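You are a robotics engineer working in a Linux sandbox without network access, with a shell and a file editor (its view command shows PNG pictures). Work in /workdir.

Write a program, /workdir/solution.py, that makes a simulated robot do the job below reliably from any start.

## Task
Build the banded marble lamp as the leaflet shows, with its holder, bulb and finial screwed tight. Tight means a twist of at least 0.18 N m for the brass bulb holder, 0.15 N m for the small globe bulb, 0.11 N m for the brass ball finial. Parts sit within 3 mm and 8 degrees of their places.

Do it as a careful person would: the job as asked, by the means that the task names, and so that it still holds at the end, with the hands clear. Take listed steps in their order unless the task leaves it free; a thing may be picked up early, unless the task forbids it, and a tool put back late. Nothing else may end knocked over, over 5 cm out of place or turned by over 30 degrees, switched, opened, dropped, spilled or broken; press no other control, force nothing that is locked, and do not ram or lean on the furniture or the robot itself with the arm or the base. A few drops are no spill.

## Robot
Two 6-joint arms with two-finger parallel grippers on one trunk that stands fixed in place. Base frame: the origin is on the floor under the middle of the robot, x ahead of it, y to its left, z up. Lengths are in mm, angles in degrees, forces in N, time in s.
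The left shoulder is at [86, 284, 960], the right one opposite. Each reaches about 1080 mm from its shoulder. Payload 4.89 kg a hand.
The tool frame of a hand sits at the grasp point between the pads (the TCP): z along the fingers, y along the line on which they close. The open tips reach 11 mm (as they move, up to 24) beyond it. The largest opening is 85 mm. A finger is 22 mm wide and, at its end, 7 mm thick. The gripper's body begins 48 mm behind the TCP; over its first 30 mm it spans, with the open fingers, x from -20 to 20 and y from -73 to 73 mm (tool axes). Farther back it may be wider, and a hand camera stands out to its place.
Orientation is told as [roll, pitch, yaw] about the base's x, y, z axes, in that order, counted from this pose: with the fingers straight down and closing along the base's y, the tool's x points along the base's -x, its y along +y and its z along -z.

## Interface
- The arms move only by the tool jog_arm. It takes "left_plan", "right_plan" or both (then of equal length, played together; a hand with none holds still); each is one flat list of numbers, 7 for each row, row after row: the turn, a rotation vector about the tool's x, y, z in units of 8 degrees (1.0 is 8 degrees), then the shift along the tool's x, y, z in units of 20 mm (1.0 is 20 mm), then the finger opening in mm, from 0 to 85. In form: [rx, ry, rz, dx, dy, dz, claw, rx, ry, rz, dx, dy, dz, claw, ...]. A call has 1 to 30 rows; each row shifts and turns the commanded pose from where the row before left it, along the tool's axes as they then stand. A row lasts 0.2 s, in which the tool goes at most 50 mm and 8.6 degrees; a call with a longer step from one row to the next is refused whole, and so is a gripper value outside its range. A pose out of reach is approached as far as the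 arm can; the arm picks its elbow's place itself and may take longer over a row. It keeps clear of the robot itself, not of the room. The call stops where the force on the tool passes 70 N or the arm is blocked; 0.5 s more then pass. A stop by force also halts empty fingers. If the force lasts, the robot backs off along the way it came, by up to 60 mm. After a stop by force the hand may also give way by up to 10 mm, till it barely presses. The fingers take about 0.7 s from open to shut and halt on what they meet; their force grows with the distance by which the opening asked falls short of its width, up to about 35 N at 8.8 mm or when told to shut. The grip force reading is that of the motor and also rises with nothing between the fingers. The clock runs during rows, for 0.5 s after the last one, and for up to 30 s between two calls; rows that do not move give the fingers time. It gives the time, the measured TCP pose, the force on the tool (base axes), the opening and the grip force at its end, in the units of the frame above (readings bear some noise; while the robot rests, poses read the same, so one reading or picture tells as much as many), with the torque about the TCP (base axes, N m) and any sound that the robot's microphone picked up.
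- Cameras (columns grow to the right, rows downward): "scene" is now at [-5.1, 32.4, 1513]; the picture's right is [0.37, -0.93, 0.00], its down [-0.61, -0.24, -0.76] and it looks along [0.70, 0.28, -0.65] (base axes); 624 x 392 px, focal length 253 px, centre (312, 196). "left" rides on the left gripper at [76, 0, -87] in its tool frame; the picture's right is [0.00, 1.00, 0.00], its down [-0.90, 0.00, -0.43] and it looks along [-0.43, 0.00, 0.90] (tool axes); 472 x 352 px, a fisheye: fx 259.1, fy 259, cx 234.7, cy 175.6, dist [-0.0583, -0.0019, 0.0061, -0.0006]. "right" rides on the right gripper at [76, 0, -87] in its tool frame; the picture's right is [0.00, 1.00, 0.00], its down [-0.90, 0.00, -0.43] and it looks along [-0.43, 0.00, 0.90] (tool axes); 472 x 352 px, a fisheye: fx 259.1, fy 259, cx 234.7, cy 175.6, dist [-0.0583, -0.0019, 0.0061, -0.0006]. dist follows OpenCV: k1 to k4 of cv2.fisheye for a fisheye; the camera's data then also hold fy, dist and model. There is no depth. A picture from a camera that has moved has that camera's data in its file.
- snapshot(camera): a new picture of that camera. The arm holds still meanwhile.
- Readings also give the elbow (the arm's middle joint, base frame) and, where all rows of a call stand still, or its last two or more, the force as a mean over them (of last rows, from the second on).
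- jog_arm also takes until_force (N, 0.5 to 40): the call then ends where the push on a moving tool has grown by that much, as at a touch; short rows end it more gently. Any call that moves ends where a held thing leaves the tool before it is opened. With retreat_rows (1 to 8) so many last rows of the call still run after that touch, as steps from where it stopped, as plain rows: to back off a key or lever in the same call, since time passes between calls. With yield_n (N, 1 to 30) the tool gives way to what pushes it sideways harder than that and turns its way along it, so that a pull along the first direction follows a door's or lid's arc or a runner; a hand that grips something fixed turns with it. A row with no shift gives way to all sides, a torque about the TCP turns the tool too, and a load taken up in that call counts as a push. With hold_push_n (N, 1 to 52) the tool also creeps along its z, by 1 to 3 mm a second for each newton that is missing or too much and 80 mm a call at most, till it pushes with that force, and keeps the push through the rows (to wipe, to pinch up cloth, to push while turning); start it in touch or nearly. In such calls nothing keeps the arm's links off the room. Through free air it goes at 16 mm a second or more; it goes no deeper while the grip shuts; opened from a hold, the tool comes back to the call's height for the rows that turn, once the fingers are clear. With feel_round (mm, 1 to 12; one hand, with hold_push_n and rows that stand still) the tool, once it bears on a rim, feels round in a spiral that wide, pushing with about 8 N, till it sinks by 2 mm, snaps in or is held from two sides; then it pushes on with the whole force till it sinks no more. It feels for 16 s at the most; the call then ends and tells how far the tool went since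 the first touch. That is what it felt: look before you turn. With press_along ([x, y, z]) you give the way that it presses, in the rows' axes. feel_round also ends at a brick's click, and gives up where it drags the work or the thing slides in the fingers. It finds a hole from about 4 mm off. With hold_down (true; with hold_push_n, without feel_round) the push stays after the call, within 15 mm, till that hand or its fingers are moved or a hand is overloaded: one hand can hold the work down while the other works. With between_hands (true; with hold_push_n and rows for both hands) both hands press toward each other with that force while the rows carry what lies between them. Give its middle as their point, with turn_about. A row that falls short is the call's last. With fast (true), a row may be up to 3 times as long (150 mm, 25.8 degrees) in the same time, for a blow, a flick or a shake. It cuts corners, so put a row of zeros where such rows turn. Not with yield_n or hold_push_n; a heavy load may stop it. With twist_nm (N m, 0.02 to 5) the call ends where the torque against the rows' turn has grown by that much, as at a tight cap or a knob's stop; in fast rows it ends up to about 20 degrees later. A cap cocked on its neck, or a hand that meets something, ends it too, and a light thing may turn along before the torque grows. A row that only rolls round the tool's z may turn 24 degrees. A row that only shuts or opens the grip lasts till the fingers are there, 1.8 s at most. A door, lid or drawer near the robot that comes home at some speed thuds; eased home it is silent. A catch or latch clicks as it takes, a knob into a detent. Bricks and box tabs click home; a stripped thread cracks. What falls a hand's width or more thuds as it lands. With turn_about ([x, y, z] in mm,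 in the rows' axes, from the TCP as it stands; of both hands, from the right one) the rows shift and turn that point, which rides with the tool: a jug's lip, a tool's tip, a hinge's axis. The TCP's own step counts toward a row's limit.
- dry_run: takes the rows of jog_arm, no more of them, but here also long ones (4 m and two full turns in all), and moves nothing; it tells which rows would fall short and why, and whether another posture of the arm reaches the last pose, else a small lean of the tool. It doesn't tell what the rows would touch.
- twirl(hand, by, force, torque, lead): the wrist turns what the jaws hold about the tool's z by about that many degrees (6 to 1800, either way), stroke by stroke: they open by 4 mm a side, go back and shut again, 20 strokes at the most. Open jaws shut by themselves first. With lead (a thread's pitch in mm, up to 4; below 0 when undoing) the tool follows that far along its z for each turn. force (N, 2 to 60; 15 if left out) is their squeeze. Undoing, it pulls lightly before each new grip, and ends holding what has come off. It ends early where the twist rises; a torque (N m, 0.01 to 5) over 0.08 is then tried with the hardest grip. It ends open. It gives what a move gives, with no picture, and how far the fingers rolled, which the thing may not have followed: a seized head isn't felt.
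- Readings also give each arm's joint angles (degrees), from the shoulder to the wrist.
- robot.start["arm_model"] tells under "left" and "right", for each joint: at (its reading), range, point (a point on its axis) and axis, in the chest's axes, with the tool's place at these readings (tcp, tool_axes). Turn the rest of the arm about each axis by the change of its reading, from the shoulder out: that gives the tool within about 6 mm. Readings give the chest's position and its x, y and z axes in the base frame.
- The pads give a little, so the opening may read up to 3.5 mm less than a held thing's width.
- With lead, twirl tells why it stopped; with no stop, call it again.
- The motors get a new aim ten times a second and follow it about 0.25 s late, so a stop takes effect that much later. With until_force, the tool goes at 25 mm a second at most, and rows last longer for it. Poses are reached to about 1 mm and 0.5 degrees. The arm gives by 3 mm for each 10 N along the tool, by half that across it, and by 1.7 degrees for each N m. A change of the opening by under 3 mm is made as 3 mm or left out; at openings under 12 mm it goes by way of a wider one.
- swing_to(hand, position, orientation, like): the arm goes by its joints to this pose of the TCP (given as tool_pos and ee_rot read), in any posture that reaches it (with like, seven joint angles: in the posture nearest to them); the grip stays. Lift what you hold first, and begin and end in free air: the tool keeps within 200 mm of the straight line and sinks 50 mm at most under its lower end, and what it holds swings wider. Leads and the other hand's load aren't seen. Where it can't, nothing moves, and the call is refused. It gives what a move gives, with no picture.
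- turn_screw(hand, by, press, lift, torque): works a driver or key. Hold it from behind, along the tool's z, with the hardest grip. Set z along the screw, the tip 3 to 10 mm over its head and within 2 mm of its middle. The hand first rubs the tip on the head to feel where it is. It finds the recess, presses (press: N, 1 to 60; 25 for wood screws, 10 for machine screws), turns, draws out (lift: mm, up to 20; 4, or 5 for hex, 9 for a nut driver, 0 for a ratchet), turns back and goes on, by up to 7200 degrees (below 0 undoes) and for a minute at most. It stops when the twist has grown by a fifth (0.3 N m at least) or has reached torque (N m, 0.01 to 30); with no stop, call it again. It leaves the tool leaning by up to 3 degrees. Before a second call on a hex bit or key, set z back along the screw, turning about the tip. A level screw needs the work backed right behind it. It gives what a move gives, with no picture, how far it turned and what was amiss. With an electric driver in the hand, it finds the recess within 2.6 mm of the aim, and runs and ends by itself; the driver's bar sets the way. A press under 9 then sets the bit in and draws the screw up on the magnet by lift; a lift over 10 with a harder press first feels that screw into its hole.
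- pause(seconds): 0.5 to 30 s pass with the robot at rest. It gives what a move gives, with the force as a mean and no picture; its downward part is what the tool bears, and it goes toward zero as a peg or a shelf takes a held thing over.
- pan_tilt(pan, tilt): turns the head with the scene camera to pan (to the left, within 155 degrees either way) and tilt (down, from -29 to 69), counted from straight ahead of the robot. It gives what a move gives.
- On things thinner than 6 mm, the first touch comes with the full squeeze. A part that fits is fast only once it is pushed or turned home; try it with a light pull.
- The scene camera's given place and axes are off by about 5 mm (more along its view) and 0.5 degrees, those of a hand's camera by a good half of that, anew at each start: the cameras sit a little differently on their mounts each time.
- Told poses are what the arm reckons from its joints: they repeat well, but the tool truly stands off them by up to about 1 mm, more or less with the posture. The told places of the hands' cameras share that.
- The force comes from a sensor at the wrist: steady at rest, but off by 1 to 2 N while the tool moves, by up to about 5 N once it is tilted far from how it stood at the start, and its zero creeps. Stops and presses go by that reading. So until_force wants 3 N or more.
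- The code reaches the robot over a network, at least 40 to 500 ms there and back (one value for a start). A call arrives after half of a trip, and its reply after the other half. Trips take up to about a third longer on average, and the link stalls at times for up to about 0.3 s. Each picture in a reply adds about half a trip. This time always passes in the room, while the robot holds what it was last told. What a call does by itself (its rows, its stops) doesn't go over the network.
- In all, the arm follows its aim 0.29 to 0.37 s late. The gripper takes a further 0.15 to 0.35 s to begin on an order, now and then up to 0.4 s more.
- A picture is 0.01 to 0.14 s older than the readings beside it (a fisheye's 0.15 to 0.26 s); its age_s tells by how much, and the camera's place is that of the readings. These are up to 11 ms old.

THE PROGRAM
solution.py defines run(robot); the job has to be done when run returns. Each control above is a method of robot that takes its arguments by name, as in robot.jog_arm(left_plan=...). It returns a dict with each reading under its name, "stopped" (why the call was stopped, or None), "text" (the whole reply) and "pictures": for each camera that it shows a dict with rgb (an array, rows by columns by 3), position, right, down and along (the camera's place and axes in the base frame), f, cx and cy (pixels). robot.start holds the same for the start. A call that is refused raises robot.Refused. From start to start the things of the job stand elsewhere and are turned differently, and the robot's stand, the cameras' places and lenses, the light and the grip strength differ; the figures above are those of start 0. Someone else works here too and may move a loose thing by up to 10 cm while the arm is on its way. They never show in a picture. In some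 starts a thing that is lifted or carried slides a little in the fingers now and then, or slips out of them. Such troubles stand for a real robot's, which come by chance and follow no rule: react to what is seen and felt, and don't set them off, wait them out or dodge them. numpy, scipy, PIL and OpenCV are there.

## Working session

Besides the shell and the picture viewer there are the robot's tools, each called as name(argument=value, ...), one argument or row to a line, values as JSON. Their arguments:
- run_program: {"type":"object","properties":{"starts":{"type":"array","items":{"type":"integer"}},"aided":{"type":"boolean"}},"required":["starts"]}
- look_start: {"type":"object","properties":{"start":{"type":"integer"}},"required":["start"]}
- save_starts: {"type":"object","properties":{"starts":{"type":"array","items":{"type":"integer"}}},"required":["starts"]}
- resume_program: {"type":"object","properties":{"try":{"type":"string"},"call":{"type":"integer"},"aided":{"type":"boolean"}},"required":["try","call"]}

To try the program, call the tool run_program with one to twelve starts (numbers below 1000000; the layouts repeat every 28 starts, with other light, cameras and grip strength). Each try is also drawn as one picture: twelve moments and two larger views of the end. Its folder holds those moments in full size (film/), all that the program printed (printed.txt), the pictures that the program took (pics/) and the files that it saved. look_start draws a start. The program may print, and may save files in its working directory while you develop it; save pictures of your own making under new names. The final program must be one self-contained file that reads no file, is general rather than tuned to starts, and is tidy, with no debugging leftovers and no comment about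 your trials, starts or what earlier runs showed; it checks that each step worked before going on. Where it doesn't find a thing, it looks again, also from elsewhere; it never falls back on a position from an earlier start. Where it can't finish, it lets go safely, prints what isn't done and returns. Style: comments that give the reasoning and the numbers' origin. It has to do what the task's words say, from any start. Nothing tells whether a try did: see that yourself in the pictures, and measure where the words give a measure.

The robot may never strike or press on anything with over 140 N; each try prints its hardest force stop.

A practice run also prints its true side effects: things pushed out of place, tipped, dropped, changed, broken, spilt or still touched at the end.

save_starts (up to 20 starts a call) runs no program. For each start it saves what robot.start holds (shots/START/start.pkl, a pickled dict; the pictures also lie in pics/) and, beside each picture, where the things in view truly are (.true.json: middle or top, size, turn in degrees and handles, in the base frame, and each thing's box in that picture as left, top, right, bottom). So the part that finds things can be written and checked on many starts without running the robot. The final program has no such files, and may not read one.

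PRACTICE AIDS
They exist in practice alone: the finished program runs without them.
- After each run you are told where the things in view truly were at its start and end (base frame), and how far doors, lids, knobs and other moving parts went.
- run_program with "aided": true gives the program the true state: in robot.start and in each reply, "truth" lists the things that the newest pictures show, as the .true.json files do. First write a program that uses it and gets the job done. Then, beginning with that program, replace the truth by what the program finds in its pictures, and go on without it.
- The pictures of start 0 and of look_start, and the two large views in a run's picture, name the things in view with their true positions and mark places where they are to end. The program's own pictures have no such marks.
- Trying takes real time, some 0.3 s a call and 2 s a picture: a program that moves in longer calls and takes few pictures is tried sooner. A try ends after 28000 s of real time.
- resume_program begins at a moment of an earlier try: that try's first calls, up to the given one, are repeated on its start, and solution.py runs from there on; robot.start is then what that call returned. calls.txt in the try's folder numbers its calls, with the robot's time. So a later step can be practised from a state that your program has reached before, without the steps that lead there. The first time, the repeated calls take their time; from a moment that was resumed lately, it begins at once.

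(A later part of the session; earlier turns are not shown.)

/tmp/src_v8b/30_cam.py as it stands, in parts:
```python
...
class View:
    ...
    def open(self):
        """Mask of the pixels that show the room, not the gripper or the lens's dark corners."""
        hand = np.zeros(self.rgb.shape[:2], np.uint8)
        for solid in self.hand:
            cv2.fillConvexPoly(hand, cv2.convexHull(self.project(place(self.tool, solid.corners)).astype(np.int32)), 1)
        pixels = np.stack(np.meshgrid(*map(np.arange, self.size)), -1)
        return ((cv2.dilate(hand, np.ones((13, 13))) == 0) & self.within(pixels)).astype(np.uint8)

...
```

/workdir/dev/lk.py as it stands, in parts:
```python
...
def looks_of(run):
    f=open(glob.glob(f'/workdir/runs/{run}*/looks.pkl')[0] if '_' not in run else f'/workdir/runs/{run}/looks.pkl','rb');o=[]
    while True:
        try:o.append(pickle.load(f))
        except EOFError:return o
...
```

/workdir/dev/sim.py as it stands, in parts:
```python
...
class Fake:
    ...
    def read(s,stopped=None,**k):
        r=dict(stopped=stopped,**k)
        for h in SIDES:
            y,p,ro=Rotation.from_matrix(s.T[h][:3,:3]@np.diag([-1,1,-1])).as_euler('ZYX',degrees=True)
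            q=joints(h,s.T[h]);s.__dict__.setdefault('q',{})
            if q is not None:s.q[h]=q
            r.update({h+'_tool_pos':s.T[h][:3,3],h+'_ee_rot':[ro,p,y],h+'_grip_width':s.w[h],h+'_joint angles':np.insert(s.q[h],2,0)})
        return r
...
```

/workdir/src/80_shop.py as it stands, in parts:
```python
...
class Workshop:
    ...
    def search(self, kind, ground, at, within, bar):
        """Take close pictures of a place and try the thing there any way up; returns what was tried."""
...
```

run_program(
  starts=[110,111,112,113,114,115,116,117,118,119,120,121],
)

```text
start 110: the program ran to its end; ended at 2158 s after 632 calls; force stops 0; side effects: ml harp on the floor; picture: runs/033_start110/film.png
truly, at the start (base frame, mm): marble lamp foot middle [750.0, 174.0, 821.0], turned 153.0 degrees; short marble block middle [917.0, 367.0, 756.0], turned 80.0 degrees; brass band middle [652.0, 570.0, 761.0], turned -87.0 degrees; thin marble block middle [826.0, 464.0, 746.0], turned -127.0 degrees; brass band middle [655.0, 495.0, 761.0], turned -87.0 degrees; thin marble block middle [728.0, 701.0, 746.0], turned 122.0 degrees; brass band middle [659.0, 420.0, 761.0], turned -87.0 degrees; tall marble block middle [910.0, 514.0, 762.0], turned -156.0 degrees; harp saddle middle [918.0, 156.0, 752.0], turned -161.0 degrees; brass lamp harp middle [675.0, -207.0, 817.0], turned -92.0 degrees; small lampshade middle [824.0, -163.0, 794.0], turned 89.0 degrees; brass bulb holder middle [760.0, -8.0, 755.0], turned -161.0 degrees; small globe bulb middle [874.0, -32.0, 759.0], turned 22.0 degrees; brass ball finial middle [759.0, 311.0, 752.0], turned 25.0 degrees; oak peg board middle [658.0, 445.0, 751.0], turned -87.0 degrees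; oak parts stand middle [675.0, -162.0, 755.0], turned -92.0 degrees
truly, at the end (base frame, mm): marble lamp foot middle [708.0, 51.0, 821.0], turned -180.0 degrees; short marble block middle [708.0, 51.0, 782.0], turned -89.0 degrees; brass band middle [708.0, 51.0, 819.0], turned 0.0 degrees; thin marble block middle [708.0, 52.0, 810.0], turned -180.0 degrees; brass band middle [708.0, 52.0, 801.0], turned 90.0 degrees; thin marble block middle [708.0, 51.0, 828.0], turned -90.0 degrees; brass band middle [707.0, 52.0, 836.0], turned -1.0 degrees; tall marble block middle [708.0, 51.0, 861.0], turned -180.0 degrees; harp saddle middle [707.0, 52.0, 895.0], turned 180.0 degrees; brass lamp harp middle [732.0, -568.0, 8.0], turned -53.0 degrees; small lampshade middle [824.0, -163.0, 794.0], turned 89.0 degrees; brass bulb holder middle [708.0, 51.0, 909.0], turned -179.0 degrees; small globe bulb middle [708.0, 51.0, 944.0], turned -117.0 degrees; brass ball finial middle [799.0, 271.0, 760.0], turned 153.0 degrees; oak peg board middle [658.0, 445.0, 751.0], turned -87.0 degrees
the foot has been moved; looking again
the harp has slipped out; looking again
no harp is to be seen; looking again
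no harp is to be seen; looking again
the harp is not seen where it was; looking again
no harp is to be seen; looking again
no harp is to be seen; looking again
the harp is not seen where it was; looking again
the harp is not seen where it was; looking again
not fitted: harp, shade, finial
lamp 11 2158s cpu 453

start 111: the program ran to its end; ended at 3339 s after 924 calls; force stops 0; side effects: none; picture: runs/033_start111/film.png
truly, at the start (base frame, mm): marble lamp foot middle [846.0, 239.0, 821.0], turned 135.0 degrees; short marble block middle [676.0, 201.0, 756.0], turned 33.0 degrees; brass band middle [675.0, 556.0, 761.0], turned -85.0 degrees; thin marble block middle [809.0, 528.0, 746.0], turned 168.0 degrees; brass band middle [682.0, 482.0, 761.0], turned -85.0 degrees; thin marble block middle [918.0, 519.0, 746.0], turned -85.0 degrees; brass band middle [688.0, 407.0, 761.0], turned -85.0 degrees; tall marble block middle [884.0, 418.0, 762.0], turned -92.0 degrees; harp saddle middle [690.0, 282.0, 762.0], turned -6.0 degrees; brass lamp harp middle [665.0, -225.0, 817.0], turned -109.0 degrees; small lampshade middle [920.0, 44.0, 794.0], turned 4.0 degrees; brass bulb holder middle [865.0, -124.0, 755.0], turned -47.0 degrees; small globe bulb middle [742.0, 96.0, 759.0], turned 124.0 degrees; brass ball finial middle [772.0, -10.0, 752.0], turned -11.0 degrees; oak peg board middle [686.0, 432.0, 751.0], turned -85.0 degrees; oak parts stand middle [678.0, -182.0, 755.0], turned -109.0 degrees
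truly, at the end (base frame, mm): marble lamp foot middle [740.0, 45.0, 821.0], turned 180.0 degrees; short marble block middle [740.0, 45.0, 782.0], turned 0.0 degrees; brass band middle [740.0, 45.0, 819.0], turned 89.0 degrees; thin marble block middle [740.0, 46.0, 810.0], turned -1.0 degrees; brass band middle [740.0, 46.0, 801.0], turned 90.0 degrees; thin marble block middle [740.0, 46.0, 828.0], turned 89.0 degrees; brass band middle [740.0, 45.0, 837.0], turned 89.0 degrees; tall marble block middle [740.0, 46.0, 862.0], turned -91.0 degrees; harp saddle middle [739.0, 46.0, 896.0], turned 89.0 degrees; brass lamp harp middle [802.0, 120.0, 759.0], turned 18.0 degrees; small lampshade middle [829.0, -210.0, 794.0], turned 55.0 degrees; brass bulb holder middle [740.0, 45.0, 910.0], turned -83.0 degrees; small globe bulb middle [740.0, 45.0, 944.0], turned -126.0 degrees; brass ball finial middle [790.0, 360.0, 760.0], turned -121.0 degrees; oak peg board middle [686.0, 432.0, 751.0], turned -85.0 degrees
the harp has slipped out; looking again
no harp is to be seen; looking again
no harp is to be seen; looking again
no harp is to be seen; looking again
no harp is to be seen; looking again
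no harp is to be seen; looking again
no harp is to be seen; looking again
the harp is not seen where it was; looking again
not fitted: harp, shade, finial
lamp 11 3339s cpu 756

start 112: the program ran to its end; ended at 3312 s after 1048 calls; force stops 0; side effects: none; picture: runs/033_start112/film.png
truly, at the start (base frame, mm): marble lamp foot middle [953.0, 3.0, 821.0], turned -90.0 degrees; short marble block middle [904.0, 267.0, 756.0], turned -154.0 degrees; brass band middle [657.0, 520.0, 761.0], turned -91.0 degrees; thin marble block middle [823.0, 638.0, 746.0], turned -10.0 degrees; brass band middle [656.0, 445.0, 761.0], turned -91.0 degrees; thin marble block middle [742.0, 193.0, 746.0], turned 26.0 degrees; brass band middle [655.0, 370.0, 761.0], turned -91.0 degrees; tall marble block middle [912.0, 435.0, 762.0], turned 153.0 degrees; harp saddle middle [770.0, 358.0, 752.0], turned 90.0 degrees; brass lamp harp middle [680.0, -182.0, 817.0], turned -85.0 degrees; small lampshade middle [853.0, -196.0, 794.0], turned 110.0 degrees; brass bulb holder middle [671.0, 26.0, 755.0], turned 39.0 degrees; small globe bulb middle [799.0, -14.0, 759.0], turned -83.0 degrees; brass ball finial middle [839.0, 190.0, 752.0], turned 123.0 degrees; oak peg board middle [655.0, 395.0, 751.0], turned -91.0 degrees; oak parts stand middle [675.0, -137.0, 755.0], turned -85.0 degrees
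truly, at the end (base frame, mm): marble lamp foot middle [703.0, 55.0, 821.0], turned 2.0 degrees; short marble block middle [704.0, 55.0, 782.0], turned -179.0 degrees; brass band middle [704.0, 55.0, 819.0], turned 91.0 degrees; thin marble block middle [704.0, 55.0, 810.0], turned -178.0 degrees; brass band middle [704.0, 55.0, 837.0], turned -89.0 degrees; thin marble block middle [704.0, 55.0, 828.0], turned -178.0 degrees; brass band middle [704.0, 55.0, 801.0], turned -88.0 degrees; tall marble block middle [704.0, 55.0, 861.0], turned 91.0 degrees; harp saddle middle [703.0, 55.0, 895.0], turned 1.0 degrees; brass lamp harp middle [703.0, 54.0, 954.0], turned 1.0 degrees; small lampshade middle [785.0, 196.0, 815.0], turned -103.0 degrees; brass bulb holder middle [703.0, 55.0, 909.0], turned -155.0 degrees; small globe bulb middle [703.0, 55.0, 944.0], turned 65.0 degrees; brass ball finial middle [761.0, -120.0, 760.0], turned 71.0 degrees; oak peg board middle [655.0, 395.0, 751.0], turned -91.0 degrees
the foot has slipped out; looking again
the foot has slipped out; looking again
the foot has slipped out; looking again
the band met nothing; looking again
the band has slipped out; looking again
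the band has slipped out; looking again
the harp has slipped out; looking again
the harp has slipped out; looking again
the shade has shifted in the fingers; looking again
the shade is not seen where it was; looking again
no shade is to be seen; looking again
no shade is to be seen; looking again
no shade is to be seen; looking again
no shade is to be seen; looking again
no shade is to be seen; looking again
no shade is to be seen; looking again
not fitted: shade, finial
lamp 12 3312s cpu 788

start 113: the program ran to its end; ended at 2684 s after 812 calls; force stops 0; side effects: none; picture: runs/033_start113/film.png
truly, at the start (base frame, mm): marble lamp foot middle [844.0, 147.0, 821.0], turned -90.0 degrees; short marble block middle [952.0, 349.0, 756.0], turned -82.0 degrees; brass band middle [649.0, 577.0, 761.0], turned -90.0 degrees; thin marble block middle [887.0, 276.0, 746.0], turned -96.0 degrees; brass band middle [649.0, 502.0, 761.0], turned -90.0 degrees; thin marble block middle [781.0, 299.0, 746.0], turned -179.0 degrees; brass band middle [649.0, 427.0, 761.0], turned -90.0 degrees; tall marble block middle [911.0, 578.0, 762.0], turned 12.0 degrees; harp saddle middle [864.0, 252.0, 759.0], turned 141.0 degrees; brass lamp harp middle [764.0, -254.0, 817.0], turned -77.0 degrees; small lampshade middle [1017.0, 22.0, 794.0], turned 68.0 degrees; brass bulb holder middle [720.0, 180.0, 755.0], turned -73.0 degrees; small globe bulb middle [692.0, -26.0, 759.0], turned 154.0 degrees; brass ball finial middle [657.0, 164.0, 752.0], turned -141.0 degrees; oak peg board middle [649.0, 452.0, 751.0], turned -90.0 degrees; oak parts stand middle [753.0, -210.0, 755.0], turned -77.0 degrees
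truly, at the end (base frame, mm): marble lamp foot middle [735.0, 11.0, 821.0], turned -90.0 degrees; short marble block middle [735.0, 11.0, 782.0], turned -90.0 degrees; brass band middle [735.0, 11.0, 837.0], turned 90.0 degrees; thin marble block middle [735.0, 11.0, 828.0], turned 90.0 degrees; brass band middle [735.0, 12.0, 801.0], turned -90.0 degrees; thin marble block middle [735.0, 11.0, 810.0], turned 0.0 degrees; brass band middle [735.0, 12.0, 819.0], turned -90.0 degrees; tall marble block middle [735.0, 11.0, 862.0], turned 0.0 degrees; harp saddle middle [735.0, 11.0, 896.0], turned 0.0 degrees; brass lamp harp middle [892.0, -475.0, 743.0], turned 176.0 degrees; small lampshade middle [802.0, 439.0, 794.0], turned -174.0 degrees; brass bulb holder middle [735.0, 11.0, 910.0], turned 152.0 degrees; small globe bulb middle [735.0, 11.0, 944.0], turned 18.0 degrees; brass ball finial middle [701.0, 200.0, 760.0], turned 47.0 degrees; oak peg board middle [649.0, 452.0, 751.0], turned -90.0 degrees
the band has slipped out; looking again
the harp has slipped out; looking again
no harp is to be seen; looking again
no harp is to be seen; looking again
no harp is to be seen; looking again
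no harp is to be seen; looking again
no harp is to be seen; looking again
no harp is to be seen; looking again
no harp is to be seen; looking again
not fitted: harp, shade, finial
lamp 11 2684s cpu 538

start 114: the program ran to its end; ended at 1736 s after 493 calls; force stops 0; side effects: none; picture: runs/033_start114/film.png
truly, at the start (base frame, mm): marble lamp foot middle [876.0, 189.0, 821.0], turned 89.0 degrees; short marble block middle [810.0, 312.0, 756.0], turned 10.0 degrees; brass band middle [701.0, 543.0, 761.0], turned -88.0 degrees; thin marble block middle [858.0, 619.0, 746.0], turned 13.0 degrees; brass band middle [704.0, 468.0, 761.0], turned -88.0 degrees; thin marble block middle [726.0, 638.0, 746.0], turned -74.0 degrees; brass band middle [707.0, 393.0, 761.0], turned -88.0 degrees; tall marble block middle [801.0, 529.0, 762.0], turned -63.0 degrees; harp saddle middle [916.0, 505.0, 752.0], turned -93.0 degrees; brass lamp harp middle [810.0, -239.0, 817.0], turned -90.0 degrees; small lampshade middle [978.0, -125.0, 794.0], turned -98.0 degrees; brass bulb holder middle [767.0, -63.0, 755.0], turned 175.0 degrees; small globe bulb middle [718.0, 101.0, 759.0], turned 63.0 degrees; brass ball finial middle [948.0, 85.0, 752.0], turned -103.0 degrees; oak peg board middle [706.0, 418.0, 751.0], turned -88.0 degrees; oak parts stand middle [809.0, -194.0, 755.0], turned -90.0 degrees
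truly, at the end (base frame, mm): marble lamp foot middle [731.0, -12.0, 821.0], turned 90.0 degrees; short marble block middle [731.0, -11.0, 782.0], turned 1.0 degrees; brass band middle [732.0, -12.0, 801.0], turned 90.0 degrees; thin marble block middle [732.0, -12.0, 828.0], turned 0.0 degrees; brass band middle [731.0, -11.0, 819.0], turned 90.0 degrees; thin marble block middle [731.0, -11.0, 810.0], turned -90.0 degrees; brass band middle [731.0, -12.0, 837.0], turned 90.0 degrees; tall marble block middle [731.0, -12.0, 862.0], turned 90.0 degrees; harp saddle middle [731.0, -12.0, 896.0], turned 1.0 degrees; brass lamp harp middle [731.0, -12.0, 955.0], turned 1.0 degrees; small lampshade middle [731.0, -12.0, 960.0], turned -59.0 degrees; brass bulb holder middle [731.0, -12.0, 910.0], turned 14.0 degrees; small globe bulb middle [731.0, -12.0, 944.0], turned 56.0 degrees; brass ball finial middle [731.0, -12.0, 1029.0], turned -117.0 degrees; oak peg board middle [706.0, 418.0, 751.0], turned -88.0 degrees
the harp has slipped out; looking again
the lamp is built, and holder, bulb and finial are tight
lamp 14 1736s cpu 119

start 115: the program ran to its end; ended at 2332 s after 703 calls; force stops 0; side effects: ml harp on the floor; picture: runs/033_start115/film.png
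truly, at the start (base frame, mm): marble lamp foot middle [859.0, 161.0, 821.0], turned -88.0 degrees; short marble block middle [952.0, 434.0, 756.0], turned -80.0 degrees; brass band middle [713.0, 594.0, 761.0], turned -86.0 degrees; thin marble block middle [820.0, 423.0, 746.0], turned -95.0 degrees; brass band middle [719.0, 519.0, 761.0], turned -86.0 degrees; thin marble block middle [831.0, 567.0, 746.0], turned 108.0 degrees; brass band middle [724.0, 444.0, 761.0], turned -86.0 degrees; tall marble block middle [911.0, 312.0, 762.0], turned 131.0 degrees; harp saddle middle [829.0, 428.0, 764.0], turned -33.0 degrees; brass lamp harp middle [740.0, -286.0, 817.0], turned -92.0 degrees; small lampshade middle [884.0, -19.0, 794.0], turned -58.0 degrees; brass bulb holder middle [718.0, 132.0, 755.0], turned 110.0 degrees; small globe bulb middle [703.0, -127.0, 759.0], turned -84.0 degrees; brass ball finial middle [875.0, -159.0, 752.0], turned 70.0 degrees; oak peg board middle [722.0, 469.0, 751.0], turned -86.0 degrees; oak parts stand middle [740.0, -241.0, 755.0], turned -92.0 degrees
truly, at the end (base frame, mm): marble lamp foot middle [729.0, -13.0, 821.0], turned -167.0 degrees; short marble block middle [729.0, -13.0, 782.0], turned -167.0 degrees; brass band middle [729.0, -12.0, 801.0], turned 13.0 degrees; thin marble block middle [729.0, -13.0, 828.0], turned 13.0 degrees; brass band middle [730.0, -13.0, 819.0], turned -77.0 degrees; thin marble block middle [729.0, -13.0, 810.0], turned -167.0 degrees; brass band middle [729.0, -13.0, 837.0], turned 13.0 degrees; tall marble block middle [729.0, -13.0, 862.0], turned 13.0 degrees; harp saddle middle [729.0, -12.0, 896.0], turned 103.0 degrees; brass lamp harp middle [814.0, -736.0, 8.0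], turned 97.0 degrees; small lampshade middle [884.0, -19.0, 794.0], turned -58.0 degrees; brass bulb holder middle [729.0, -13.0, 910.0], turned 43.0 degrees; small globe bulb middle [729.0, -13.0, 944.0], turned -45.0 degrees; brass ball finial middle [708.0, 251.0, 760.0], turned 154.0 degrees; oak peg board middle [722.0, 469.0, 751.0], turned -86.0 degrees
the foot is not seen where it was; looking again
the harp has slipped out; looking again
no harp is to be seen; looking again
no harp is to be seen; looking again
no harp is to be seen; looking again
no harp is to be seen; looking again
no harp is to be seen; looking again
no harp is to be seen; looking again
no harp is to be seen; looking again
not fitted: harp, shade, finial
lamp 11 2332s cpu 389

start 116: the program ran to its end; ended at 2686 s after 733 calls; force stops 0; side effects: none; picture: runs/033_start116/film.png
truly, at the start (base frame, mm): marble lamp foot middle [891.0, 230.0, 821.0], turned 2.0 degrees; short marble block middle [790.0, 538.0, 756.0], turned 176.0 degrees; brass band middle [653.0, 668.0, 761.0], turned -83.0 degrees; thin marble block middle [868.0, 335.0, 746.0], turned -173.0 degrees; brass band middle [662.0, 594.0, 761.0], turned -83.0 degrees; thin marble block middle [856.0, 693.0, 746.0], turned -121.0 degrees; brass band middle [671.0, 519.0, 761.0], turned -83.0 degrees; tall marble block middle [767.0, 449.0, 762.0], turned -15.0 degrees; harp saddle middle [839.0, 699.0, 764.0], turned 88.0 degrees; brass lamp harp middle [719.0, -166.0, 817.0], turned -68.0 degrees; small lampshade middle [979.0, -6.0, 794.0], turned -11.0 degrees; brass bulb holder middle [696.0, 322.0, 755.0], turned -123.0 degrees; small globe bulb middle [744.0, 146.0, 759.0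], turned 92.0 degrees; brass ball finial middle [719.0, 243.0, 752.0], turned 159.0 degrees; oak parts stand middle [701.0, -125.0, 755.0], turned -68.0 degrees; oak peg board middle [668.0, 544.0, 751.0], turned -83.0 degrees
truly, at the end (base frame, mm): marble lamp foot middle [740.0, 108.0, 821.0], turned 0.0 degrees; short marble block middle [740.0, 108.0, 782.0], turned 0.0 degrees; brass band middle [740.0, 108.0, 837.0], turned 0.0 degrees; thin marble block middle [740.0, 108.0, 810.0], turned -180.0 degrees; brass band middle [740.0, 109.0, 819.0], turned 90.0 degrees; thin marble block middle [740.0, 108.0, 828.0], turned -180.0 degrees; brass band middle [740.0, 108.0, 801.0], turned 0.0 degrees; tall marble block middle [740.0, 108.0, 862.0], turned -90.0 degrees; harp saddle middle [740.0, 109.0, 896.0], turned -179.0 degrees; brass lamp harp middle [733.0, 106.0, 774.0], turned 3.0 degrees; small lampshade middle [979.0, -6.0, 794.0], turned -11.0 degrees; brass bulb holder middle [740.0, 108.0, 910.0], turned -157.0 degrees; small globe bulb middle [740.0, 108.0, 944.0], turned -96.0 degrees; brass ball finial middle [689.0, 289.0, 760.0], turned -127.0 degrees; oak peg board middle [668.0, 544.0, 751.0], turned -83.0 degrees
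the band has slipped out; looking again
the band has slipped out; looking again
the harp has slipped out; looking again
the harp is not seen where it was; looking again
the harp is not seen where it was; looking again
the harp is not seen where it was; looking again
the harp is not seen where it was; looking again
the harp is not seen where it was; looking again
no harp is to be seen; looking again
no harp is to be seen; looking again
not fitted: harp, shade, finial
lamp 11 2686s cpu 609

start 117: the program ran to its end; ended at 2320 s after 698 calls; force stops 0; side effects: ml harp on the floor; picture: runs/033_start117/film.png
truly, at the start (base frame, mm): marble lamp foot middle [858.0, 110.0, 821.0], turned -58.0 degrees; short marble block middle [785.0, 271.0, 756.0], turned -14.0 degrees; brass band middle [664.0, 476.0, 761.0], turned -87.0 degrees; thin marble block middle [764.0, 505.0, 746.0], turned -157.0 degrees; brass band middle [668.0, 401.0, 761.0], turned -87.0 degrees; thin marble block middle [811.0, 419.0, 746.0], turned -79.0 degrees; brass band middle [671.0, 326.0, 761.0], turned -87.0 degrees; tall marble block middle [843.0, 654.0, 762.0], turned -155.0 degrees; harp saddle middle [687.0, 195.0, 762.0], turned 146.0 degrees; brass lamp harp middle [656.0, -262.0, 817.0], turned -89.0 degrees; small lampshade middle [933.0, -115.0, 794.0], turned -37.0 degrees; brass bulb holder middle [748.0, -24.0, 755.0], turned -80.0 degrees; small globe bulb middle [747.0, 80.0, 759.0], turned 12.0 degrees; brass ball finial middle [782.0, -265.0, 752.0], turned 175.0 degrees; oak parts stand middle [654.0, -217.0, 755.0], turned -89.0 degrees; oak peg board middle [670.0, 351.0, 751.0], turned -87.0 degrees
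truly, at the end (base frame, mm): marble lamp foot middle [731.0, 1.0, 821.0], turned -90.0 degrees; short marble block middle [731.0, 1.0, 782.0], turned 0.0 degrees; brass band middle [731.0, 1.0, 801.0], turned 0.0 degrees; thin marble block middle [731.0, 1.0, 828.0], turned 0.0 degrees; brass band middle [731.0, 1.0, 819.0], turned 90.0 degrees; thin marble block middle [731.0, 1.0, 810.0], turned -90.0 degrees; brass band middle [731.0, 1.0, 837.0], turned 0.0 degrees; tall marble block middle [731.0, 1.0, 862.0], turned 180.0 degrees; harp saddle middle [731.0, 1.0, 896.0], turned 0.0 degrees; brass lamp harp middle [553.0, -862.0, 8.0], turned -43.0 degrees; small lampshade middle [933.0, -115.0, 794.0], turned -37.0 degrees; brass bulb holder middle [731.0, 1.0, 910.0], turned -134.0 degrees; small globe bulb middle [731.0, 1.0, 944.0], turned -77.0 degrees; brass ball finial middle [810.0, -318.0, 760.0], turned -63.0 degrees; oak peg board middle [670.0, 351.0, 751.0], turned -87.0 degrees
the foot has been moved; looking again
the harp has slipped out; looking again
no harp is to be seen; looking again
no harp is to be seen; looking again
no harp is to be seen; looking again
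no harp is to be seen; looking again
no harp is to be seen; looking again
no harp is to be seen; looking again
no harp is to be seen; looking again
not fitted: harp, shade, finial
lamp 11 2320s cpu 459

start 118: the program ran to its end; ended at 2376 s after 753 calls; force stops 0; side effects: ml harp on the floor; picture: runs/033_start118/film.png
truly, at the start (base frame, mm): marble lamp foot middle [793.0, 155.0, 821.0], turned -165.0 degrees; short marble block middle [861.0, 281.0, 756.0], turned 53.0 degrees; brass band middle [664.0, 541.0, 761.0], turned -88.0 degrees; thin marble block middle [884.0, 548.0, 746.0], turned -82.0 degrees; brass band middle [666.0, 466.0, 761.0], turned -88.0 degrees; thin marble block middle [751.0, 403.0, 746.0], turned 95.0 degrees; brass band middle [668.0, 391.0, 761.0], turned -88.0 degrees; tall marble block middle [849.0, 685.0, 762.0], turned -67.0 degrees; harp saddle middle [874.0, 534.0, 764.0], turned -14.0 degrees; brass lamp harp middle [649.0, -140.0, 817.0], turned -93.0 degrees; small lampshade middle [876.0, -46.0, 794.0], turned 149.0 degrees; brass bulb holder middle [650.0, 188.0, 755.0], turned 177.0 degrees; small globe bulb middle [892.0, 121.0, 759.0], turned -103.0 degrees; brass ball finial middle [761.0, -189.0, 752.0], turned 160.0 degrees; oak peg board middle [667.0, 416.0, 751.0], turned -88.0 degrees; oak parts stand middle [650.0, -95.0, 755.0], turned -93.0 degrees
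truly, at the end (base frame, mm): marble lamp foot middle [793.0, 155.0, 821.0], turned -165.0 degrees; short marble block middle [794.0, 154.0, 782.0], turned 14.0 degrees; brass band middle [794.0, 155.0, 819.0], turned 14.0 degrees; thin marble block middle [793.0, 155.0, 828.0], turned 104.0 degrees; brass band middle [793.0, 155.0, 801.0], turned 14.0 degrees; thin marble block middle [793.0, 155.0, 810.0], turned -76.0 degrees; brass band middle [794.0, 155.0, 837.0], turned 105.0 degrees; tall marble block middle [793.0, 155.0, 862.0], turned 14.0 degrees; harp saddle middle [793.0, 154.0, 896.0], turned -166.0 degrees; brass lamp harp middle [820.0, -144.0, 8.0], turned -63.0 degrees; small lampshade middle [876.0, -46.0, 794.0], turned 149.0 degrees; brass bulb holder middle [793.0, 155.0, 910.0], turned -141.0 degrees; small globe bulb middle [793.0, 155.0, 944.0], turned 117.0 degrees; brass ball finial middle [650.0, 50.0, 760.0], turned 105.0 degrees; oak peg board middle [667.0, 416.0, 751.0], turned -88.0 degrees
the tall block has slipped out; looking again
the harp has slipped out; looking again
no harp is to be seen; looking again
no harp is to be seen; looking again
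no harp is to be seen; looking again
no harp is to be seen; looking again
no harp is to be seen; looking again
no harp is to be seen; looking again
no harp is to be seen; looking again
not fitted: harp, shade, finial
lamp 11 2376s cpu 384

start 119: the program ran to its end; ended at 2155 s after 664 calls; force stops 0; side effects: none; picture: runs/033_start119/film.png
truly, at the start (base frame, mm): marble lamp foot middle [993.0, 126.0, 821.0], turned 38.0 degrees; short marble block middle [963.0, 282.0, 756.0], turned 11.0 degrees; brass band middle [733.0, 516.0, 761.0], turned -79.0 degrees; thin marble block middle [951.0, 553.0, 746.0], turned -98.0 degrees; brass band middle [747.0, 442.0, 761.0], turned -79.0 degrees; thin marble block middle [789.0, 629.0, 746.0], turned 60.0 degrees; brass band middle [761.0, 368.0, 761.0], turned -79.0 degrees; tall marble block middle [930.0, 427.0, 762.0], turned 122.0 degrees; harp saddle middle [708.0, 148.0, 752.0], turned -51.0 degrees; brass lamp harp middle [775.0, -272.0, 817.0], turned -84.0 degrees; small lampshade middle [930.0, -139.0, 794.0], turned 164.0 degrees; brass bulb holder middle [790.0, 27.0, 755.0], turned 28.0 degrees; small globe bulb middle [819.0, 178.0, 759.0], turned 75.0 degrees; brass ball finial middle [699.0, 68.0, 752.0], turned -48.0 degrees; oak peg board middle [756.0, 393.0, 751.0], turned -79.0 degrees; oak parts stand middle [769.0, -227.0, 755.0], turned -84.0 degrees
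truly, at the end (base frame, mm): marble lamp foot middle [751.0, -27.0, 821.0], turned 0.0 degrees; short marble block middle [751.0, -26.0, 782.0], turned 0.0 degrees; brass band middle [751.0, -26.0, 801.0], turned 90.0 degrees; thin marble block middle [751.0, -27.0, 828.0], turned 89.0 degrees; brass band middle [751.0, -26.0, 837.0], turned 90.0 degrees; thin marble block middle [751.0, -27.0, 810.0], turned 0.0 degrees; brass band middle [750.0, -26.0, 819.0], turned 89.0 degrees; tall marble block middle [751.0, -26.0, 862.0], turned 89.0 degrees; harp saddle middle [751.0, -26.0, 896.0], turned 179.0 degrees; brass lamp harp middle [869.0, -463.0, 745.0], turned 168.0 degrees; small lampshade middle [930.0, -139.0, 794.0], turned 164.0 degrees; brass bulb holder middle [751.0, -27.0, 910.0], turned -167.0 degrees; small globe bulb middle [751.0, -27.0, 944.0], turned -91.0 degrees; brass ball finial middle [721.0, -391.0, 760.0], turned 180.0 degrees
the harp has slipped out; looking again
the harp is not seen where it was; looking again
the harp is not seen where it was; looking again
the harp is not seen where it was; looking again
the harp is not seen where it was; looking again
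the harp is not seen where it was; looking again
the harp is not seen where it was; looking again
the harp is not seen where it was; looking again
not fitted: harp, shade, finial
lamp 11 2155s cpu 404

start 120: the program ran to its end; ended at 1592 s after 512 calls; force stops 0; side effects: none; picture: runs/033_start120/film.png
truly, at the start (base frame, mm): marble lamp foot middle [899.0, 103.0, 821.0], turned -81.0 degrees; short marble block middle [868.0, 385.0, 756.0], turned 86.0 degrees; brass band middle [724.0, 547.0, 761.0], turned -88.0 degrees; thin marble block middle [881.0, 283.0, 746.0], turned -141.0 degrees; brass band middle [727.0, 472.0, 761.0], turned -88.0 degrees; thin marble block middle [771.0, 194.0, 746.0], turned 154.0 degrees; brass band middle [730.0, 398.0, 761.0], turned -88.0 degrees; tall marble block middle [678.0, 115.0, 762.0], turned -84.0 degrees; harp saddle middle [788.0, 299.0, 757.0], turned -99.0 degrees; brass lamp harp middle [673.0, -220.0, 817.0], turned -80.0 degrees; small lampshade middle [973.0, -85.0, 794.0], turned 103.0 degrees; brass bulb holder middle [759.0, 71.0, 755.0], turned -102.0 degrees; small globe bulb middle [766.0, -190.0, 759.0], turned -69.0 degrees; brass ball finial middle [673.0, -6.0, 752.0], turned 162.0 degrees; oak peg board middle [729.0, 422.0, 751.0], turned -88.0 degrees; oak parts stand middle [665.0, -175.0, 755.0], turned -80.0 degrees
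truly, at the end (base frame, mm): marble lamp foot middle [731.0, 11.0, 821.0], turned -90.0 degrees; short marble block middle [731.0, 11.0, 782.0], turned 90.0 degrees; brass band middle [730.0, 11.0, 837.0], turned 90.0 degrees; thin marble block middle [731.0, 11.0, 810.0], turned -180.0 degrees; brass band middle [731.0, 11.0, 819.0], turned 1.0 degrees; thin marble block middle [731.0, 11.0, 828.0], turned -180.0 degrees; brass band middle [731.0, 11.0, 801.0], turned 90.0 degrees; tall marble block middle [730.0, 11.0, 862.0], turned -90.0 degrees; harp saddle middle [730.0, 11.0, 896.0], turned -180.0 degrees; brass lamp harp middle [730.0, 11.0, 955.0], turned 0.0 degrees; small lampshade middle [730.0, 10.0, 960.0], turned 118.0 degrees; brass bulb holder middle [731.0, 11.0, 910.0], turned -133.0 degrees; small globe bulb middle [731.0, 11.0, 944.0], turned -91.0 degrees; brass ball finial middle [730.0, 11.0, 1029.0], turned 2.0 degrees; oak peg board middle [729.0, 422.0, 751.0], turned -88.0 degrees
the foot is not seen where it was; looking again
the harp has slipped out; looking again
the lamp is built, and holder, bulb and finial are tight
lamp 14 1592s cpu 133

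start 121: the program ran to its end; ended at 2940 s after 879 calls; force stops 0; side effects: none; picture: runs/033_start121/film.png
truly, at the start (base frame, mm): marble lamp foot middle [903.0, 103.0, 821.0], turned 89.0 degrees; short marble block middle [919.0, 348.0, 756.0], turned -83.0 degrees; brass band middle [715.0, 540.0, 761.0], turned -91.0 degrees; thin marble block middle [874.0, 423.0, 746.0], turned -89.0 degrees; brass band middle [714.0, 465.0, 761.0], turned -91.0 degrees; thin marble block middle [881.0, 634.0, 746.0], turned -152.0 degrees; brass band middle [712.0, 390.0, 761.0], turned -91.0 degrees; tall marble block middle [939.0, 245.0, 762.0], turned 132.0 degrees; harp saddle middle [912.0, 479.0, 752.0], turned 14.0 degrees; brass lamp harp middle [726.0, -246.0, 817.0], turned -80.0 degrees; small lampshade middle [894.0, -208.0, 794.0], turned 81.0 degrees; brass bulb holder middle [937.0, -21.0, 755.0], turned -29.0 degrees; small globe bulb middle [761.0, 20.0, 759.0], turned 50.0 degrees; brass ball finial middle [795.0, 97.0, 752.0], turned 126.0 degrees; oak peg board middle [713.0, 415.0, 751.0], turned -91.0 degrees; oak parts stand middle [718.0, -202.0, 755.0], turned -80.0 degrees
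truly, at the end (base frame, mm): marble lamp foot middle [727.0, -10.0, 821.0], turned 91.0 degrees; short marble block middle [727.0, -9.0, 782.0], turned -89.0 degrees; brass band middle [727.0, -9.0, 801.0], turned 1.0 degrees; thin marble block middle [727.0, -9.0, 810.0], turned 90.0 degrees; brass band middle [727.0, -9.0, 819.0], turned 0.0 degrees; thin marble block middle [727.0, -10.0, 828.0], turned -179.0 degrees; brass band middle [727.0, -10.0, 837.0], turned 0.0 degrees; tall marble block middle [727.0, -10.0, 862.0], turned 90.0 degrees; harp saddle middle [727.0, -9.0, 896.0], turned 1.0 degrees; brass lamp harp middle [782.0, -465.0, 744.0], turned 162.0 degrees; small lampshade middle [894.0, -208.0, 794.0], turned 81.0 degrees; brass bulb holder middle [727.0, -10.0, 910.0], turned -137.0 degrees; small globe bulb middle [727.0, -10.0, 944.0], turned -141.0 degrees; brass ball finial middle [822.0, 240.0, 760.0], turned 119.0 degrees; oak peg board middle [713.0, 415.0, 751.0], turned -91.0 degrees
the holder is not seen where it was; looking again
the holder is not seen where it was; looking again
the harp has slipped out; looking again
the fingers shut to 0.0 mm on the harp; looking again
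no harp is to be seen; looking again
no harp is to be seen; looking again
no harp is to be seen; looking again
no harp is to be seen; looking again
no harp is to be seen; looking again
no harp is to be seen; looking again
not fitted: harp, shade, finial
lamp 11 2940s cpu 609
```

```bash
cd /workdir; cd runs; for s in 110 111 112 113 114 115 116 117 118 119 120 121; do echo "== $s $(grep -B2 -A3 DROPPED 033_start$s/log.txt | grep jog_a | awk '{print $3,$4,$5,$6,$7,$8,$9}' | tr '\n' '|' | cut -c1-230)"; done; grep -h EXP 033_start1*/log.txt
```

```text
== 110 jog_a r 4 [677.7, -208.3, 931.9] [-2.4,|jog_a r 25 [684.0, -149.1, 1131.3] [7.0,|jog_a r 3 [684.0, -149.2, 1131.2] [7.0,|
== 111 jog_a r 4 [667.9, -223.1, 931.5] [1.1,|jog_a r 21 [699.5, -101.2, 1129.9] [-1.1,|jog_a r 3 [699.5, -101.3, 1130.0] [-1.1,|
== 112 jog_a r 4 [680.6, -185.3, 931.7] [-1.2,|jog_a r 26 [685.4, -126.8, 1131.6] [7.7,|jog_a r 3 [685.7, -126.8, 1131.1] [8.1,|
== 113 jog_a r 4 [764.8, -255.9, 931.4] [-0.6,|jog_a r 21 [759.7, -210.6, 1130.1] [6.4,|jog_a r 3 [759.6, -210.2, 1130.2] [6.2,|
== 114 jog_a r 4 [809.5, -241.4, 930.6] [-1.5,|jog_a r 26 [787.9, -185.0, 1129.7] [7.7,|jog_a r 3 [788.2, -185.2, 1129.4] [7.6,|
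== 115 jog_a r 4 [740.0, -288.8, 931.8] [-0.9,|jog_a r 24 [738.3, -234.8, 1130.0] [8.7,|jog_a r 3 [738.4, -235.1, 1129.9] [8.7,|
== 116 jog_a l 4 [721.8, -165.5, 930.8] [-1.2,|jog_a l 12 [739.3, 109.5, 1131.4] [0.1,|jog_a l 3 [739.5, 109.2, 1131.0] [0.2,|
== 117 jog_a r 4 [656.4, -265.7, 930.6] [-1.1,|jog_a r 22 [669.5, -218.8, 1129.7] [7.1,|jog_a r 3 [669.5, -218.9, 1129.7] [7.1,|
== 118 jog_a l 4 [649.8, -136.7, 931.9] [0.7,|jog_a l 23 [737.8, 44.6, 1056.8] [7.0,|jog_a l 3 [737.5, 45.3, 1056.8] [7.0,|
== 119 jog_a r 4 [774.7, -274.2, 930.8] [-1.1,|jog_a r 24 [770.7, -225.0, 1130.8] [7.0,|jog_a r 3 [770.7, -224.9, 1130.9] [7.0,|
== 120 jog_a r 4 [674.6, -222.2, 932.3] [-0.7,|jog_a r 27 [689.1, -160.7, 1131.5] [7.0,|jog_a r 3 [689.2, -160.9, 1131.5] [7.0,|
== 121 jog_a r 4 [726.8, -248.4, 930.9] [-0.9,|jog_a r 25 [725.7, -192.6, 1130.4] [7.2,|jog_a r 3 [725.8, -192.6, 1130.3] [7.2,|
[426 1551s] EXP first -1.9
[442 1596s] EXP twist 0 flopped -2.7 after -3.2 later -3.1
[459 1641s] EXP twist 1 flopped -3.1 after 1.1 later 1.3
[475 1684s] EXP twist 0 flopped 4.8 after 5.5 later 5.5
[492 1728s] EXP twist 1 flopped 5.7 after 1.6 later 1.7
[445 1432s] EXP first 1.4
[461 1471s] EXP twist 0 flopped -3.0 after 1.1 later 0.9
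[478 1508s] EXP twist 1 flopped -3.3 after 0.0 later -0.1
[494 1546s] EXP twist 0 flopped 2.4 after -1.0 later -1.4
[511 1585s] EXP twist 1 flopped 1.9 after -0.2 later -0.3
```

```bash
cd /workdir/runs; python3 - <<'EOF'
import glob,re,collections
C=collections.Counter();n=0
for d in sorted(glob.glob('02[067]_start*')+glob.glob('03[0-3]_start*')):
    L=open(d+'/log.txt').read().split('\n');n+=1;ev=[]
    for i,l in enumerate(L):
        if 'TROUBLE' in l and ('slipped' in l or 'shifted in' in l):
            if any('DROPPED' in x for x in L[i-4:i]):continue
            k=re.search(r'the (.*) has',l).group(1)
            j=[x for x in L[:i] if 'jog_a' in x][-1];pos=re.search(r'\[([\d.-]+), ([\d.-]+), ([\d.-]+)\]',j)
            pk=max(a for a in range(i) if 'PICK' in L[a]);calls=sum('jog_a' in x for x in L[pk:i])
            ev.append(f"{k}{'*' if 'shifted' in l else ''}@{float(pos.group(3))-740:.0f}/c{calls}");C[k]+=1
    if ev:print(d,' '.join(ev))
print(n,C)
EOF
```

```text
020_start30 thin block@199/c8 saddle@206/c7
020_start31 harp@159/c6
020_start32 saddle@206/c8
020_start34 tall block@149/c8
020_start37 foot@187/c11
026_start53 harp@192/c7
026_start55 tall block@96/c7
026_start59 short block@90/c6
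026_start63 thin block@159/c8
027_start66 short block@127/c8 saddle@114/c8
027_start68 thin block@79/c8
027_start71 finial@83/c6
027_start74 short block@60/c6 saddle@94/c7
030_start76 finial@159/c8 band@158/c9 band@95/c6
030_start84 foot@195/c7
031_start76 finial@50/c7
031_start77 saddle@54/c6
031_start88 bulb@84/c6 finial@66/c7
032_start102 holder@260/c7
032_start103 holder@99/c6
032_start105 short block@90/c7 band@173/c7
032_start99 shade@273/c8
033_start112 foot@192/c9 foot@193/c10 foot@195/c8 band@207/c10 band@81/c6 harp@47/c7 shade*@411/c9
033_start113 band@62/c6
033_start116 band@95/c7 band@123/c8
033_start118 tall block@96/c7
84 Counter({'band': 8, 'saddle': 5, 'foot': 5, 'short block': 4, 'finial': 4, 'thin block': 3, 'harp': 3, 'tall block': 3, 'holder': 2, 'shade': 2, 'bulb': 1})
```

```bash
cd /workdir/runs; awk '/PICK shade/{n++} n>=1' 033_start112/log.txt | grep -v "look$" | cut -c1-200 | grep -v SURVEY | awk '{ if ($3=="jog_a" && c>22) next; c++; print}' | head -70
```

```text
[607 1749s] PICK shade left lean 2 w 4 [ 859.2 -197.9  794. ]
[608 1760s]     jog_a r 30  [551.0, -431.8, 1061.3] [0.2, -0.2, 34.9] F [1.1, -0.2, 0.1] T [0.03, 0.16, 0.01] w 85.1  
[609 1762s]     jog_a r 10  [499.0, -501.0, 1098.9] [0.0, -0.1, 0.1] F [0.8, -0.2, 0.0] T [0.0, 0.12, 0.02] w 85.1  
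[610 1770s]     jog_a l 30  [778.4, -188.3, 1004.1] [0.1, 25.7, 91.8] F [-0.7, 1.2, -0.1] T [-0.2, -0.11, 0.1] w 24.5  
[611 1772s]     jog_a l 7  [784.4, -193.4, 907.7] [0.1, 25.6, 91.9] F [0.0, 0.9, -0.5] T [-0.18, -0.02, 0.04] w 24.5  
[612 1772s]   confirm shade 1 moved [-1.4 -0.8  0. ] [ 0. -0. -0.] sup 0.83  
[613 1775s]     jog_a l 8 {'until_force': 5.0} [782.8, -195.7, 870.2] [0.1, 25.7, 91.8] F [0.1, 0.4, -0.4] T [-0.09, -0.01, 0.05] w 24.5  
[614 1776s]     jog_a l 4 {'until_force': 5.0} [783.3, -194.6, 852.5] [0.0, 25.7, 91.8] F [-0.1, 0.8, 0.0] T [-0.14, -0.04, 0.06] w 24.5  
[615 1778s]     jog_a l 3  [783.3, -194.5, 852.4] [0.2, 25.7, 91.9] F [-0.5, 0.8, 0.0] T [-0.17, 0.0, 0.08] w 5.2  
[616 1780s]     jog_a l 5 {'until_force': 9} [783.1, -195.0, 874.4] [0.1, 25.6, 91.9] F [-0.7, 0.6, -1.7] T [-0.17, -0.06, 0.08] w 5.2  
[617 1781s]     jog_a l 4  [782.9, -195.0, 906.6] [0.2, 25.6, 91.9] F [-0.2, 0.4, -1.5] T [-0.15, 0.01, 0.05] w 5.2  
[617 1781s] PUT [810. 230. 740.] [0. 0. 1.]
[618 1788s]     jog_a l 30  [762.6, -13.7, 1152.9] [-6.9, -19.0, -25.8] F [0.0, -0.3, -0.5] T [0.1, -0.03, 0.05] w 5.2  
[619 1795s]     jog_a l 30  [808.6, 154.7, 983.2] [0.1, 25.8, -173.9] F [-0.3, -0.4, -0.2] T [-0.03, -0.02, 0.03] w 5.2  
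[620 1797s]     jog_a l 6  [809.0, 154.9, 907.6] [0.1, 26.2, -173.9] F [0.3, 0.0, -0.7] T [-0.07, 0.01, 0.02] w 5.2  
[621 1797s]   held moved [-0.8  0.4  0.6] [ 1.5  0.  -0.1] sup 0.61 0.81 
[622 1800s]     jog_a l 3 {'until_force': 5.0} [811.8, 156.0, 863.1] [1.5, 25.6, -173.3] F [0.3, 0.3, -0.5] T [-0.13, 0.02, 0.01] w 5.2  
[623 1802s]     jog_a l 7 {'until_force': 5.0} [811.9, 155.7, 852.5] [1.5, 25.6, -173.3] F [0.3, 0.1, 1.1] T [-0.09, -0.01, 0.03] w 5.2 stopped in row 6 (left hand): the force on the tool changed by a
[624 1804s]     jog_a l 3  [811.9, 155.7, 852.5] [1.5, 25.6, -173.3] F [0.2, 0.3, 0.2] T [-0.06, 0.01, 0.01] w 23.9  
[625 1806s]     jog_a l 6  [811.3, 157.6, 907.0] [1.5, 25.6, -173.3] F [0.5, -0.5, 0.5] T [0.05, 0.1, 0.03] w 23.9  
[626 1806s]   confirm shade 1 moved [ 0.2 -2.2  0. ] [0.  0.  0.5] sup 0.84  
[626 1806s] CKPT 11  cpu 164
[626 1806s] PICK harp right lean -4 w 6 [ 723.6 -206.3  756.1]
[630 1822s]   confirm harp 1 moved [-0.   0.9  1.3] [ 0.9  0.1 -0.8] sup 0.69  
[634 1830s] TROUBLE the harp has slipped out
[634 1830s] CKPT 11  cpu 164
[666 1899s] HUNTING harp
[672 1918s] HUNT harp (array([ 718.2, -205.7,  756.1]), array([-0.2,  1. , -0.1]), np.float64(0.64), '')
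[672 1918s] CKPT 11  cpu 183
[676 1941s]   confirm harp 1 moved [0.5 0.4 1.3] [-0.8  1.5  0. ] sup 0.66  
[676 1941s] PICK harp right lean -3 w 6 [ 719.3 -204.9  757.6]
[679 1951s]   confirm harp 1 moved [-1.2 -0.6  1.4] [0.6 0.6 0.4] sup 0.67  
[684 1960s] MATE harp
[687 1968s]   held moved [ 3.3  1.9 -1.1] [ 0.7 -0.8  1.4] sup 0.68 0.91 
[687 1968s]   confirm stand 1 moved [-0.1 -0.1 -0. ] [-0.  -0.   0.1] sup 0.8  
[692 1974s]   held moved [1.1 0.6 0.1] [ 0.8 -1.5 -0.1] sup 0.78 0.9 
[692 1974s]   reached 12.5 of 12.0
[695 1978s]   confirm stand 2 moved [ 0.2  0.1 -0. ] [-0.  -0.  -0.1] sup 0.82  
[695 1978s] CKPT 11  cpu 185
[695 1978s] PICK harp left lean 0 w 21 [ 678.8 -181.8  817. ]
[698 1990s]   confirm harp 1 moved [-0.1 -0.2 -0. ] [ 0.3 -1.6  0.1] sup 0.85  
[703 1999s] MATE harp
[705 2004s]   held moved [-0.4  0.1  0. ] [-0.   0.2  1.7] sup 0.58 0.81 
[705 2004s]   confirm foot 11 moved [-0.5 -0.5 -0. ] [-0.  -0.  -0.2] sup 0.75  
[708 2010s]   held moved [ 0.5 -0.2  0. ] [-0.4 -0.6  0.3] sup 0.76 0.8 
[708 2010s]   confirm foot 11 moved [ 0.   0.1 -0. ] [-0. -0.  0.] sup 0.74  
[713 2017s]   held moved [0.2 0.2 0.3] [ 0.2 -0.6  0.4] sup 0.76 0.79 
[713 2017s]   reached 149.6 of 150
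[716 2021s]   confirm foot 12 moved [-0.   0.1 -0. ] [0. 0. 0.] sup 0.75  
[716 2021s] CKPT 12  cpu 190
[716 2021s] PICK shade left lean 0 w 4 [810.3 228.1 794. ]
[719 2033s]   confirm shade 1 moved [-0.2 -0.6  0. ] [0.  0.  0.7] sup 0.76  
[724 2042s] MATE shade
[727 2051s]   held moved [0. 0. 0.] [0. 0. 0.] sup 0.21 0.29 
[727 2051s] TROUBLE the shade has shifted in the fingers
[727 2051s] CKPT 12  cpu 191
[727 2051s] PUT [800. 220. 740.] [0. 0. 1.]
[730 2060s]   held moved [0. 0. 0.] [0. 0. 0.] sup 0.25 0.28 
[732 2063s]   held moved [0. 0. 0.] [0. 0. 0.] sup 0.24 0.26 
[735 2068s] TROUBLE the shade is not seen where it was
[735 2068s]   confirm shade 1 moved [0. 0. 0.] [0. 0. 0.] sup 0.09  
[735 2068s] CKPT 12  cpu 192
[764 2131s] HUNTING shade
[778 2208s]   ONLAMP shade 165.9 0.14 12 
[785 2256s] HUNT shade not found
[785 2256s] CKPT 12  cpu 306
[785 2256s] TROUBLE no shade is to be seen
[785 2256s] CKPT 12  cpu 306
[812 2344s] HUNTING shade
[830 2434s]   ONLAMP shade 165.9 0.12 12 
```

```bash
cd /workdir/dev; sed -n '/PICK shade left lean 0/,/HUNTING shade/p' ../runs/033_start112/log.txt | grep jog_a | head -16 | cut -c1-170; python3 - <<'EOF'
from lk import *
print([L['n'] for L in looks_of('033_start112') if 715<L['n']<790])
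EOF
python3 lk.py 033_start112 719 727 730 732 735 -k 1.3 -c 3
```

```text
[717 2029s]     jog_a l 30  [736.3, 203.3, 1068.5] [-0.1, -0.1, 101.1] F [0.8, -0.8, -0.2] T [0.12, 0.09, 0.03] w 23.6  
[718 2033s]     jog_a l 12  [737.0, 208.2, 908.8] [-0.2, -0.2, 105.3] F [0.3, -0.7, 0.3] T [0.11, 0.06, 0.01] w 23.6  
[720 2035s]     jog_a l 8 {'until_force': 5.0} [738.1, 207.3, 872.0] [-0.1, -0.2, 105.8] F [0.1, -1.0, 1.1] T [0.12, -0.01, 0.02] w 23.6  
[721 2037s]     jog_a l 4 {'until_force': 5.0} [738.3, 206.8, 853.1] [0.5, 0.2, 105.8] F [0.6, -0.3, 0.3] T [0.04, 0.06, 0.0] w 23.6  
[722 2038s]     jog_a l 3  [738.3, 206.7, 853.3] [0.4, 0.2, 105.8] F [0.9, -0.4, 0.8] T [0.0, 0.07, -0.03] w 2.9  
[723 2040s]     jog_a l 5 {'until_force': 9} [738.2, 206.7, 875.4] [0.6, 0.2, 105.8] F [-0.8, 0.7, -0.7] T [-0.13, -0.09, 0.02] w 2.9  
[724 2042s]     jog_a l 4  [737.9, 206.7, 907.9] [0.6, 0.2, 105.8] F [0.4, -0.2, -0.5] T [0.01, 0.11, -0.01] w 3.2  
[725 2048s]     jog_a l 30  [688.8, 145.3, 1149.5] [-1.0, -0.3, 38.3] F [2.9, 3.2, 1.3] T [0.44, -0.28, 0.32] w 3.2  
[726 2051s]     jog_a l 7  [675.7, 128.9, 1150.7] [-1.6, -0.6, 21.1] F [1.0, 4.3, 5.8] T [0.08, -0.25, 0.2] w 3.2  
[728 2058s]     jog_a l 30  [855.4, 168.5, 996.2] [-0.5, -0.5, -130.2] F [-0.1, -0.1, -0.7] T [-0.01, -0.1, 0.0] w 3.6  
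[729 2060s]     jog_a l 7  [853.6, 168.3, 902.0] [-0.5, -0.5, -130.3] F [0.5, 0.3, 0.5] T [-0.07, -0.02, 0.01] w 3.6  
[731 2063s]     jog_a l 3 {'until_force': 5.0} [857.1, 171.0, 871.6] [-0.2, -0.2, -130.2] F [0.1, -0.3, 0.7] T [-0.05, -0.09, 0.01] w 3.6 stopped in row 3 (left hand): th
[733 2066s]     jog_a l 3  [857.1, 171.0, 871.8] [-0.3, -0.3, -130.3] F [0.6, -0.4, 0.8] T [0.04, 0.03, -0.01] w 23.9  
[734 2068s]     jog_a l 6  [856.7, 171.1, 927.0] [-0.3, -0.2, -130.2] F [0.3, -0.3, 0.8] T [0.02, 0.01, 0.0] w 23.9  
[736 2073s]     jog_a l 22  [701.2, 660.4, 1038.2] [-0.2, 0.0, -0.2] F [0.9, -0.5, -0.2] T [0.05, 0.12, -0.01] w 23.9  
[737 2076s]     jog_a l 3  [701.3, 660.4, 1038.2] [-0.2, 0.0, -0.2] F [0.9, -0.3, -0.3] T [0.04, 0.12, -0.01] w 85.1  
[716, 719, 727, 730, 732, 735, 738, 740, 742, 744, 746, 748, 750, 754, 756, 758, 760, 762, 764, 767, 770, 772, 774, 776, 778, 780, 783, 785, 787, 789]
```

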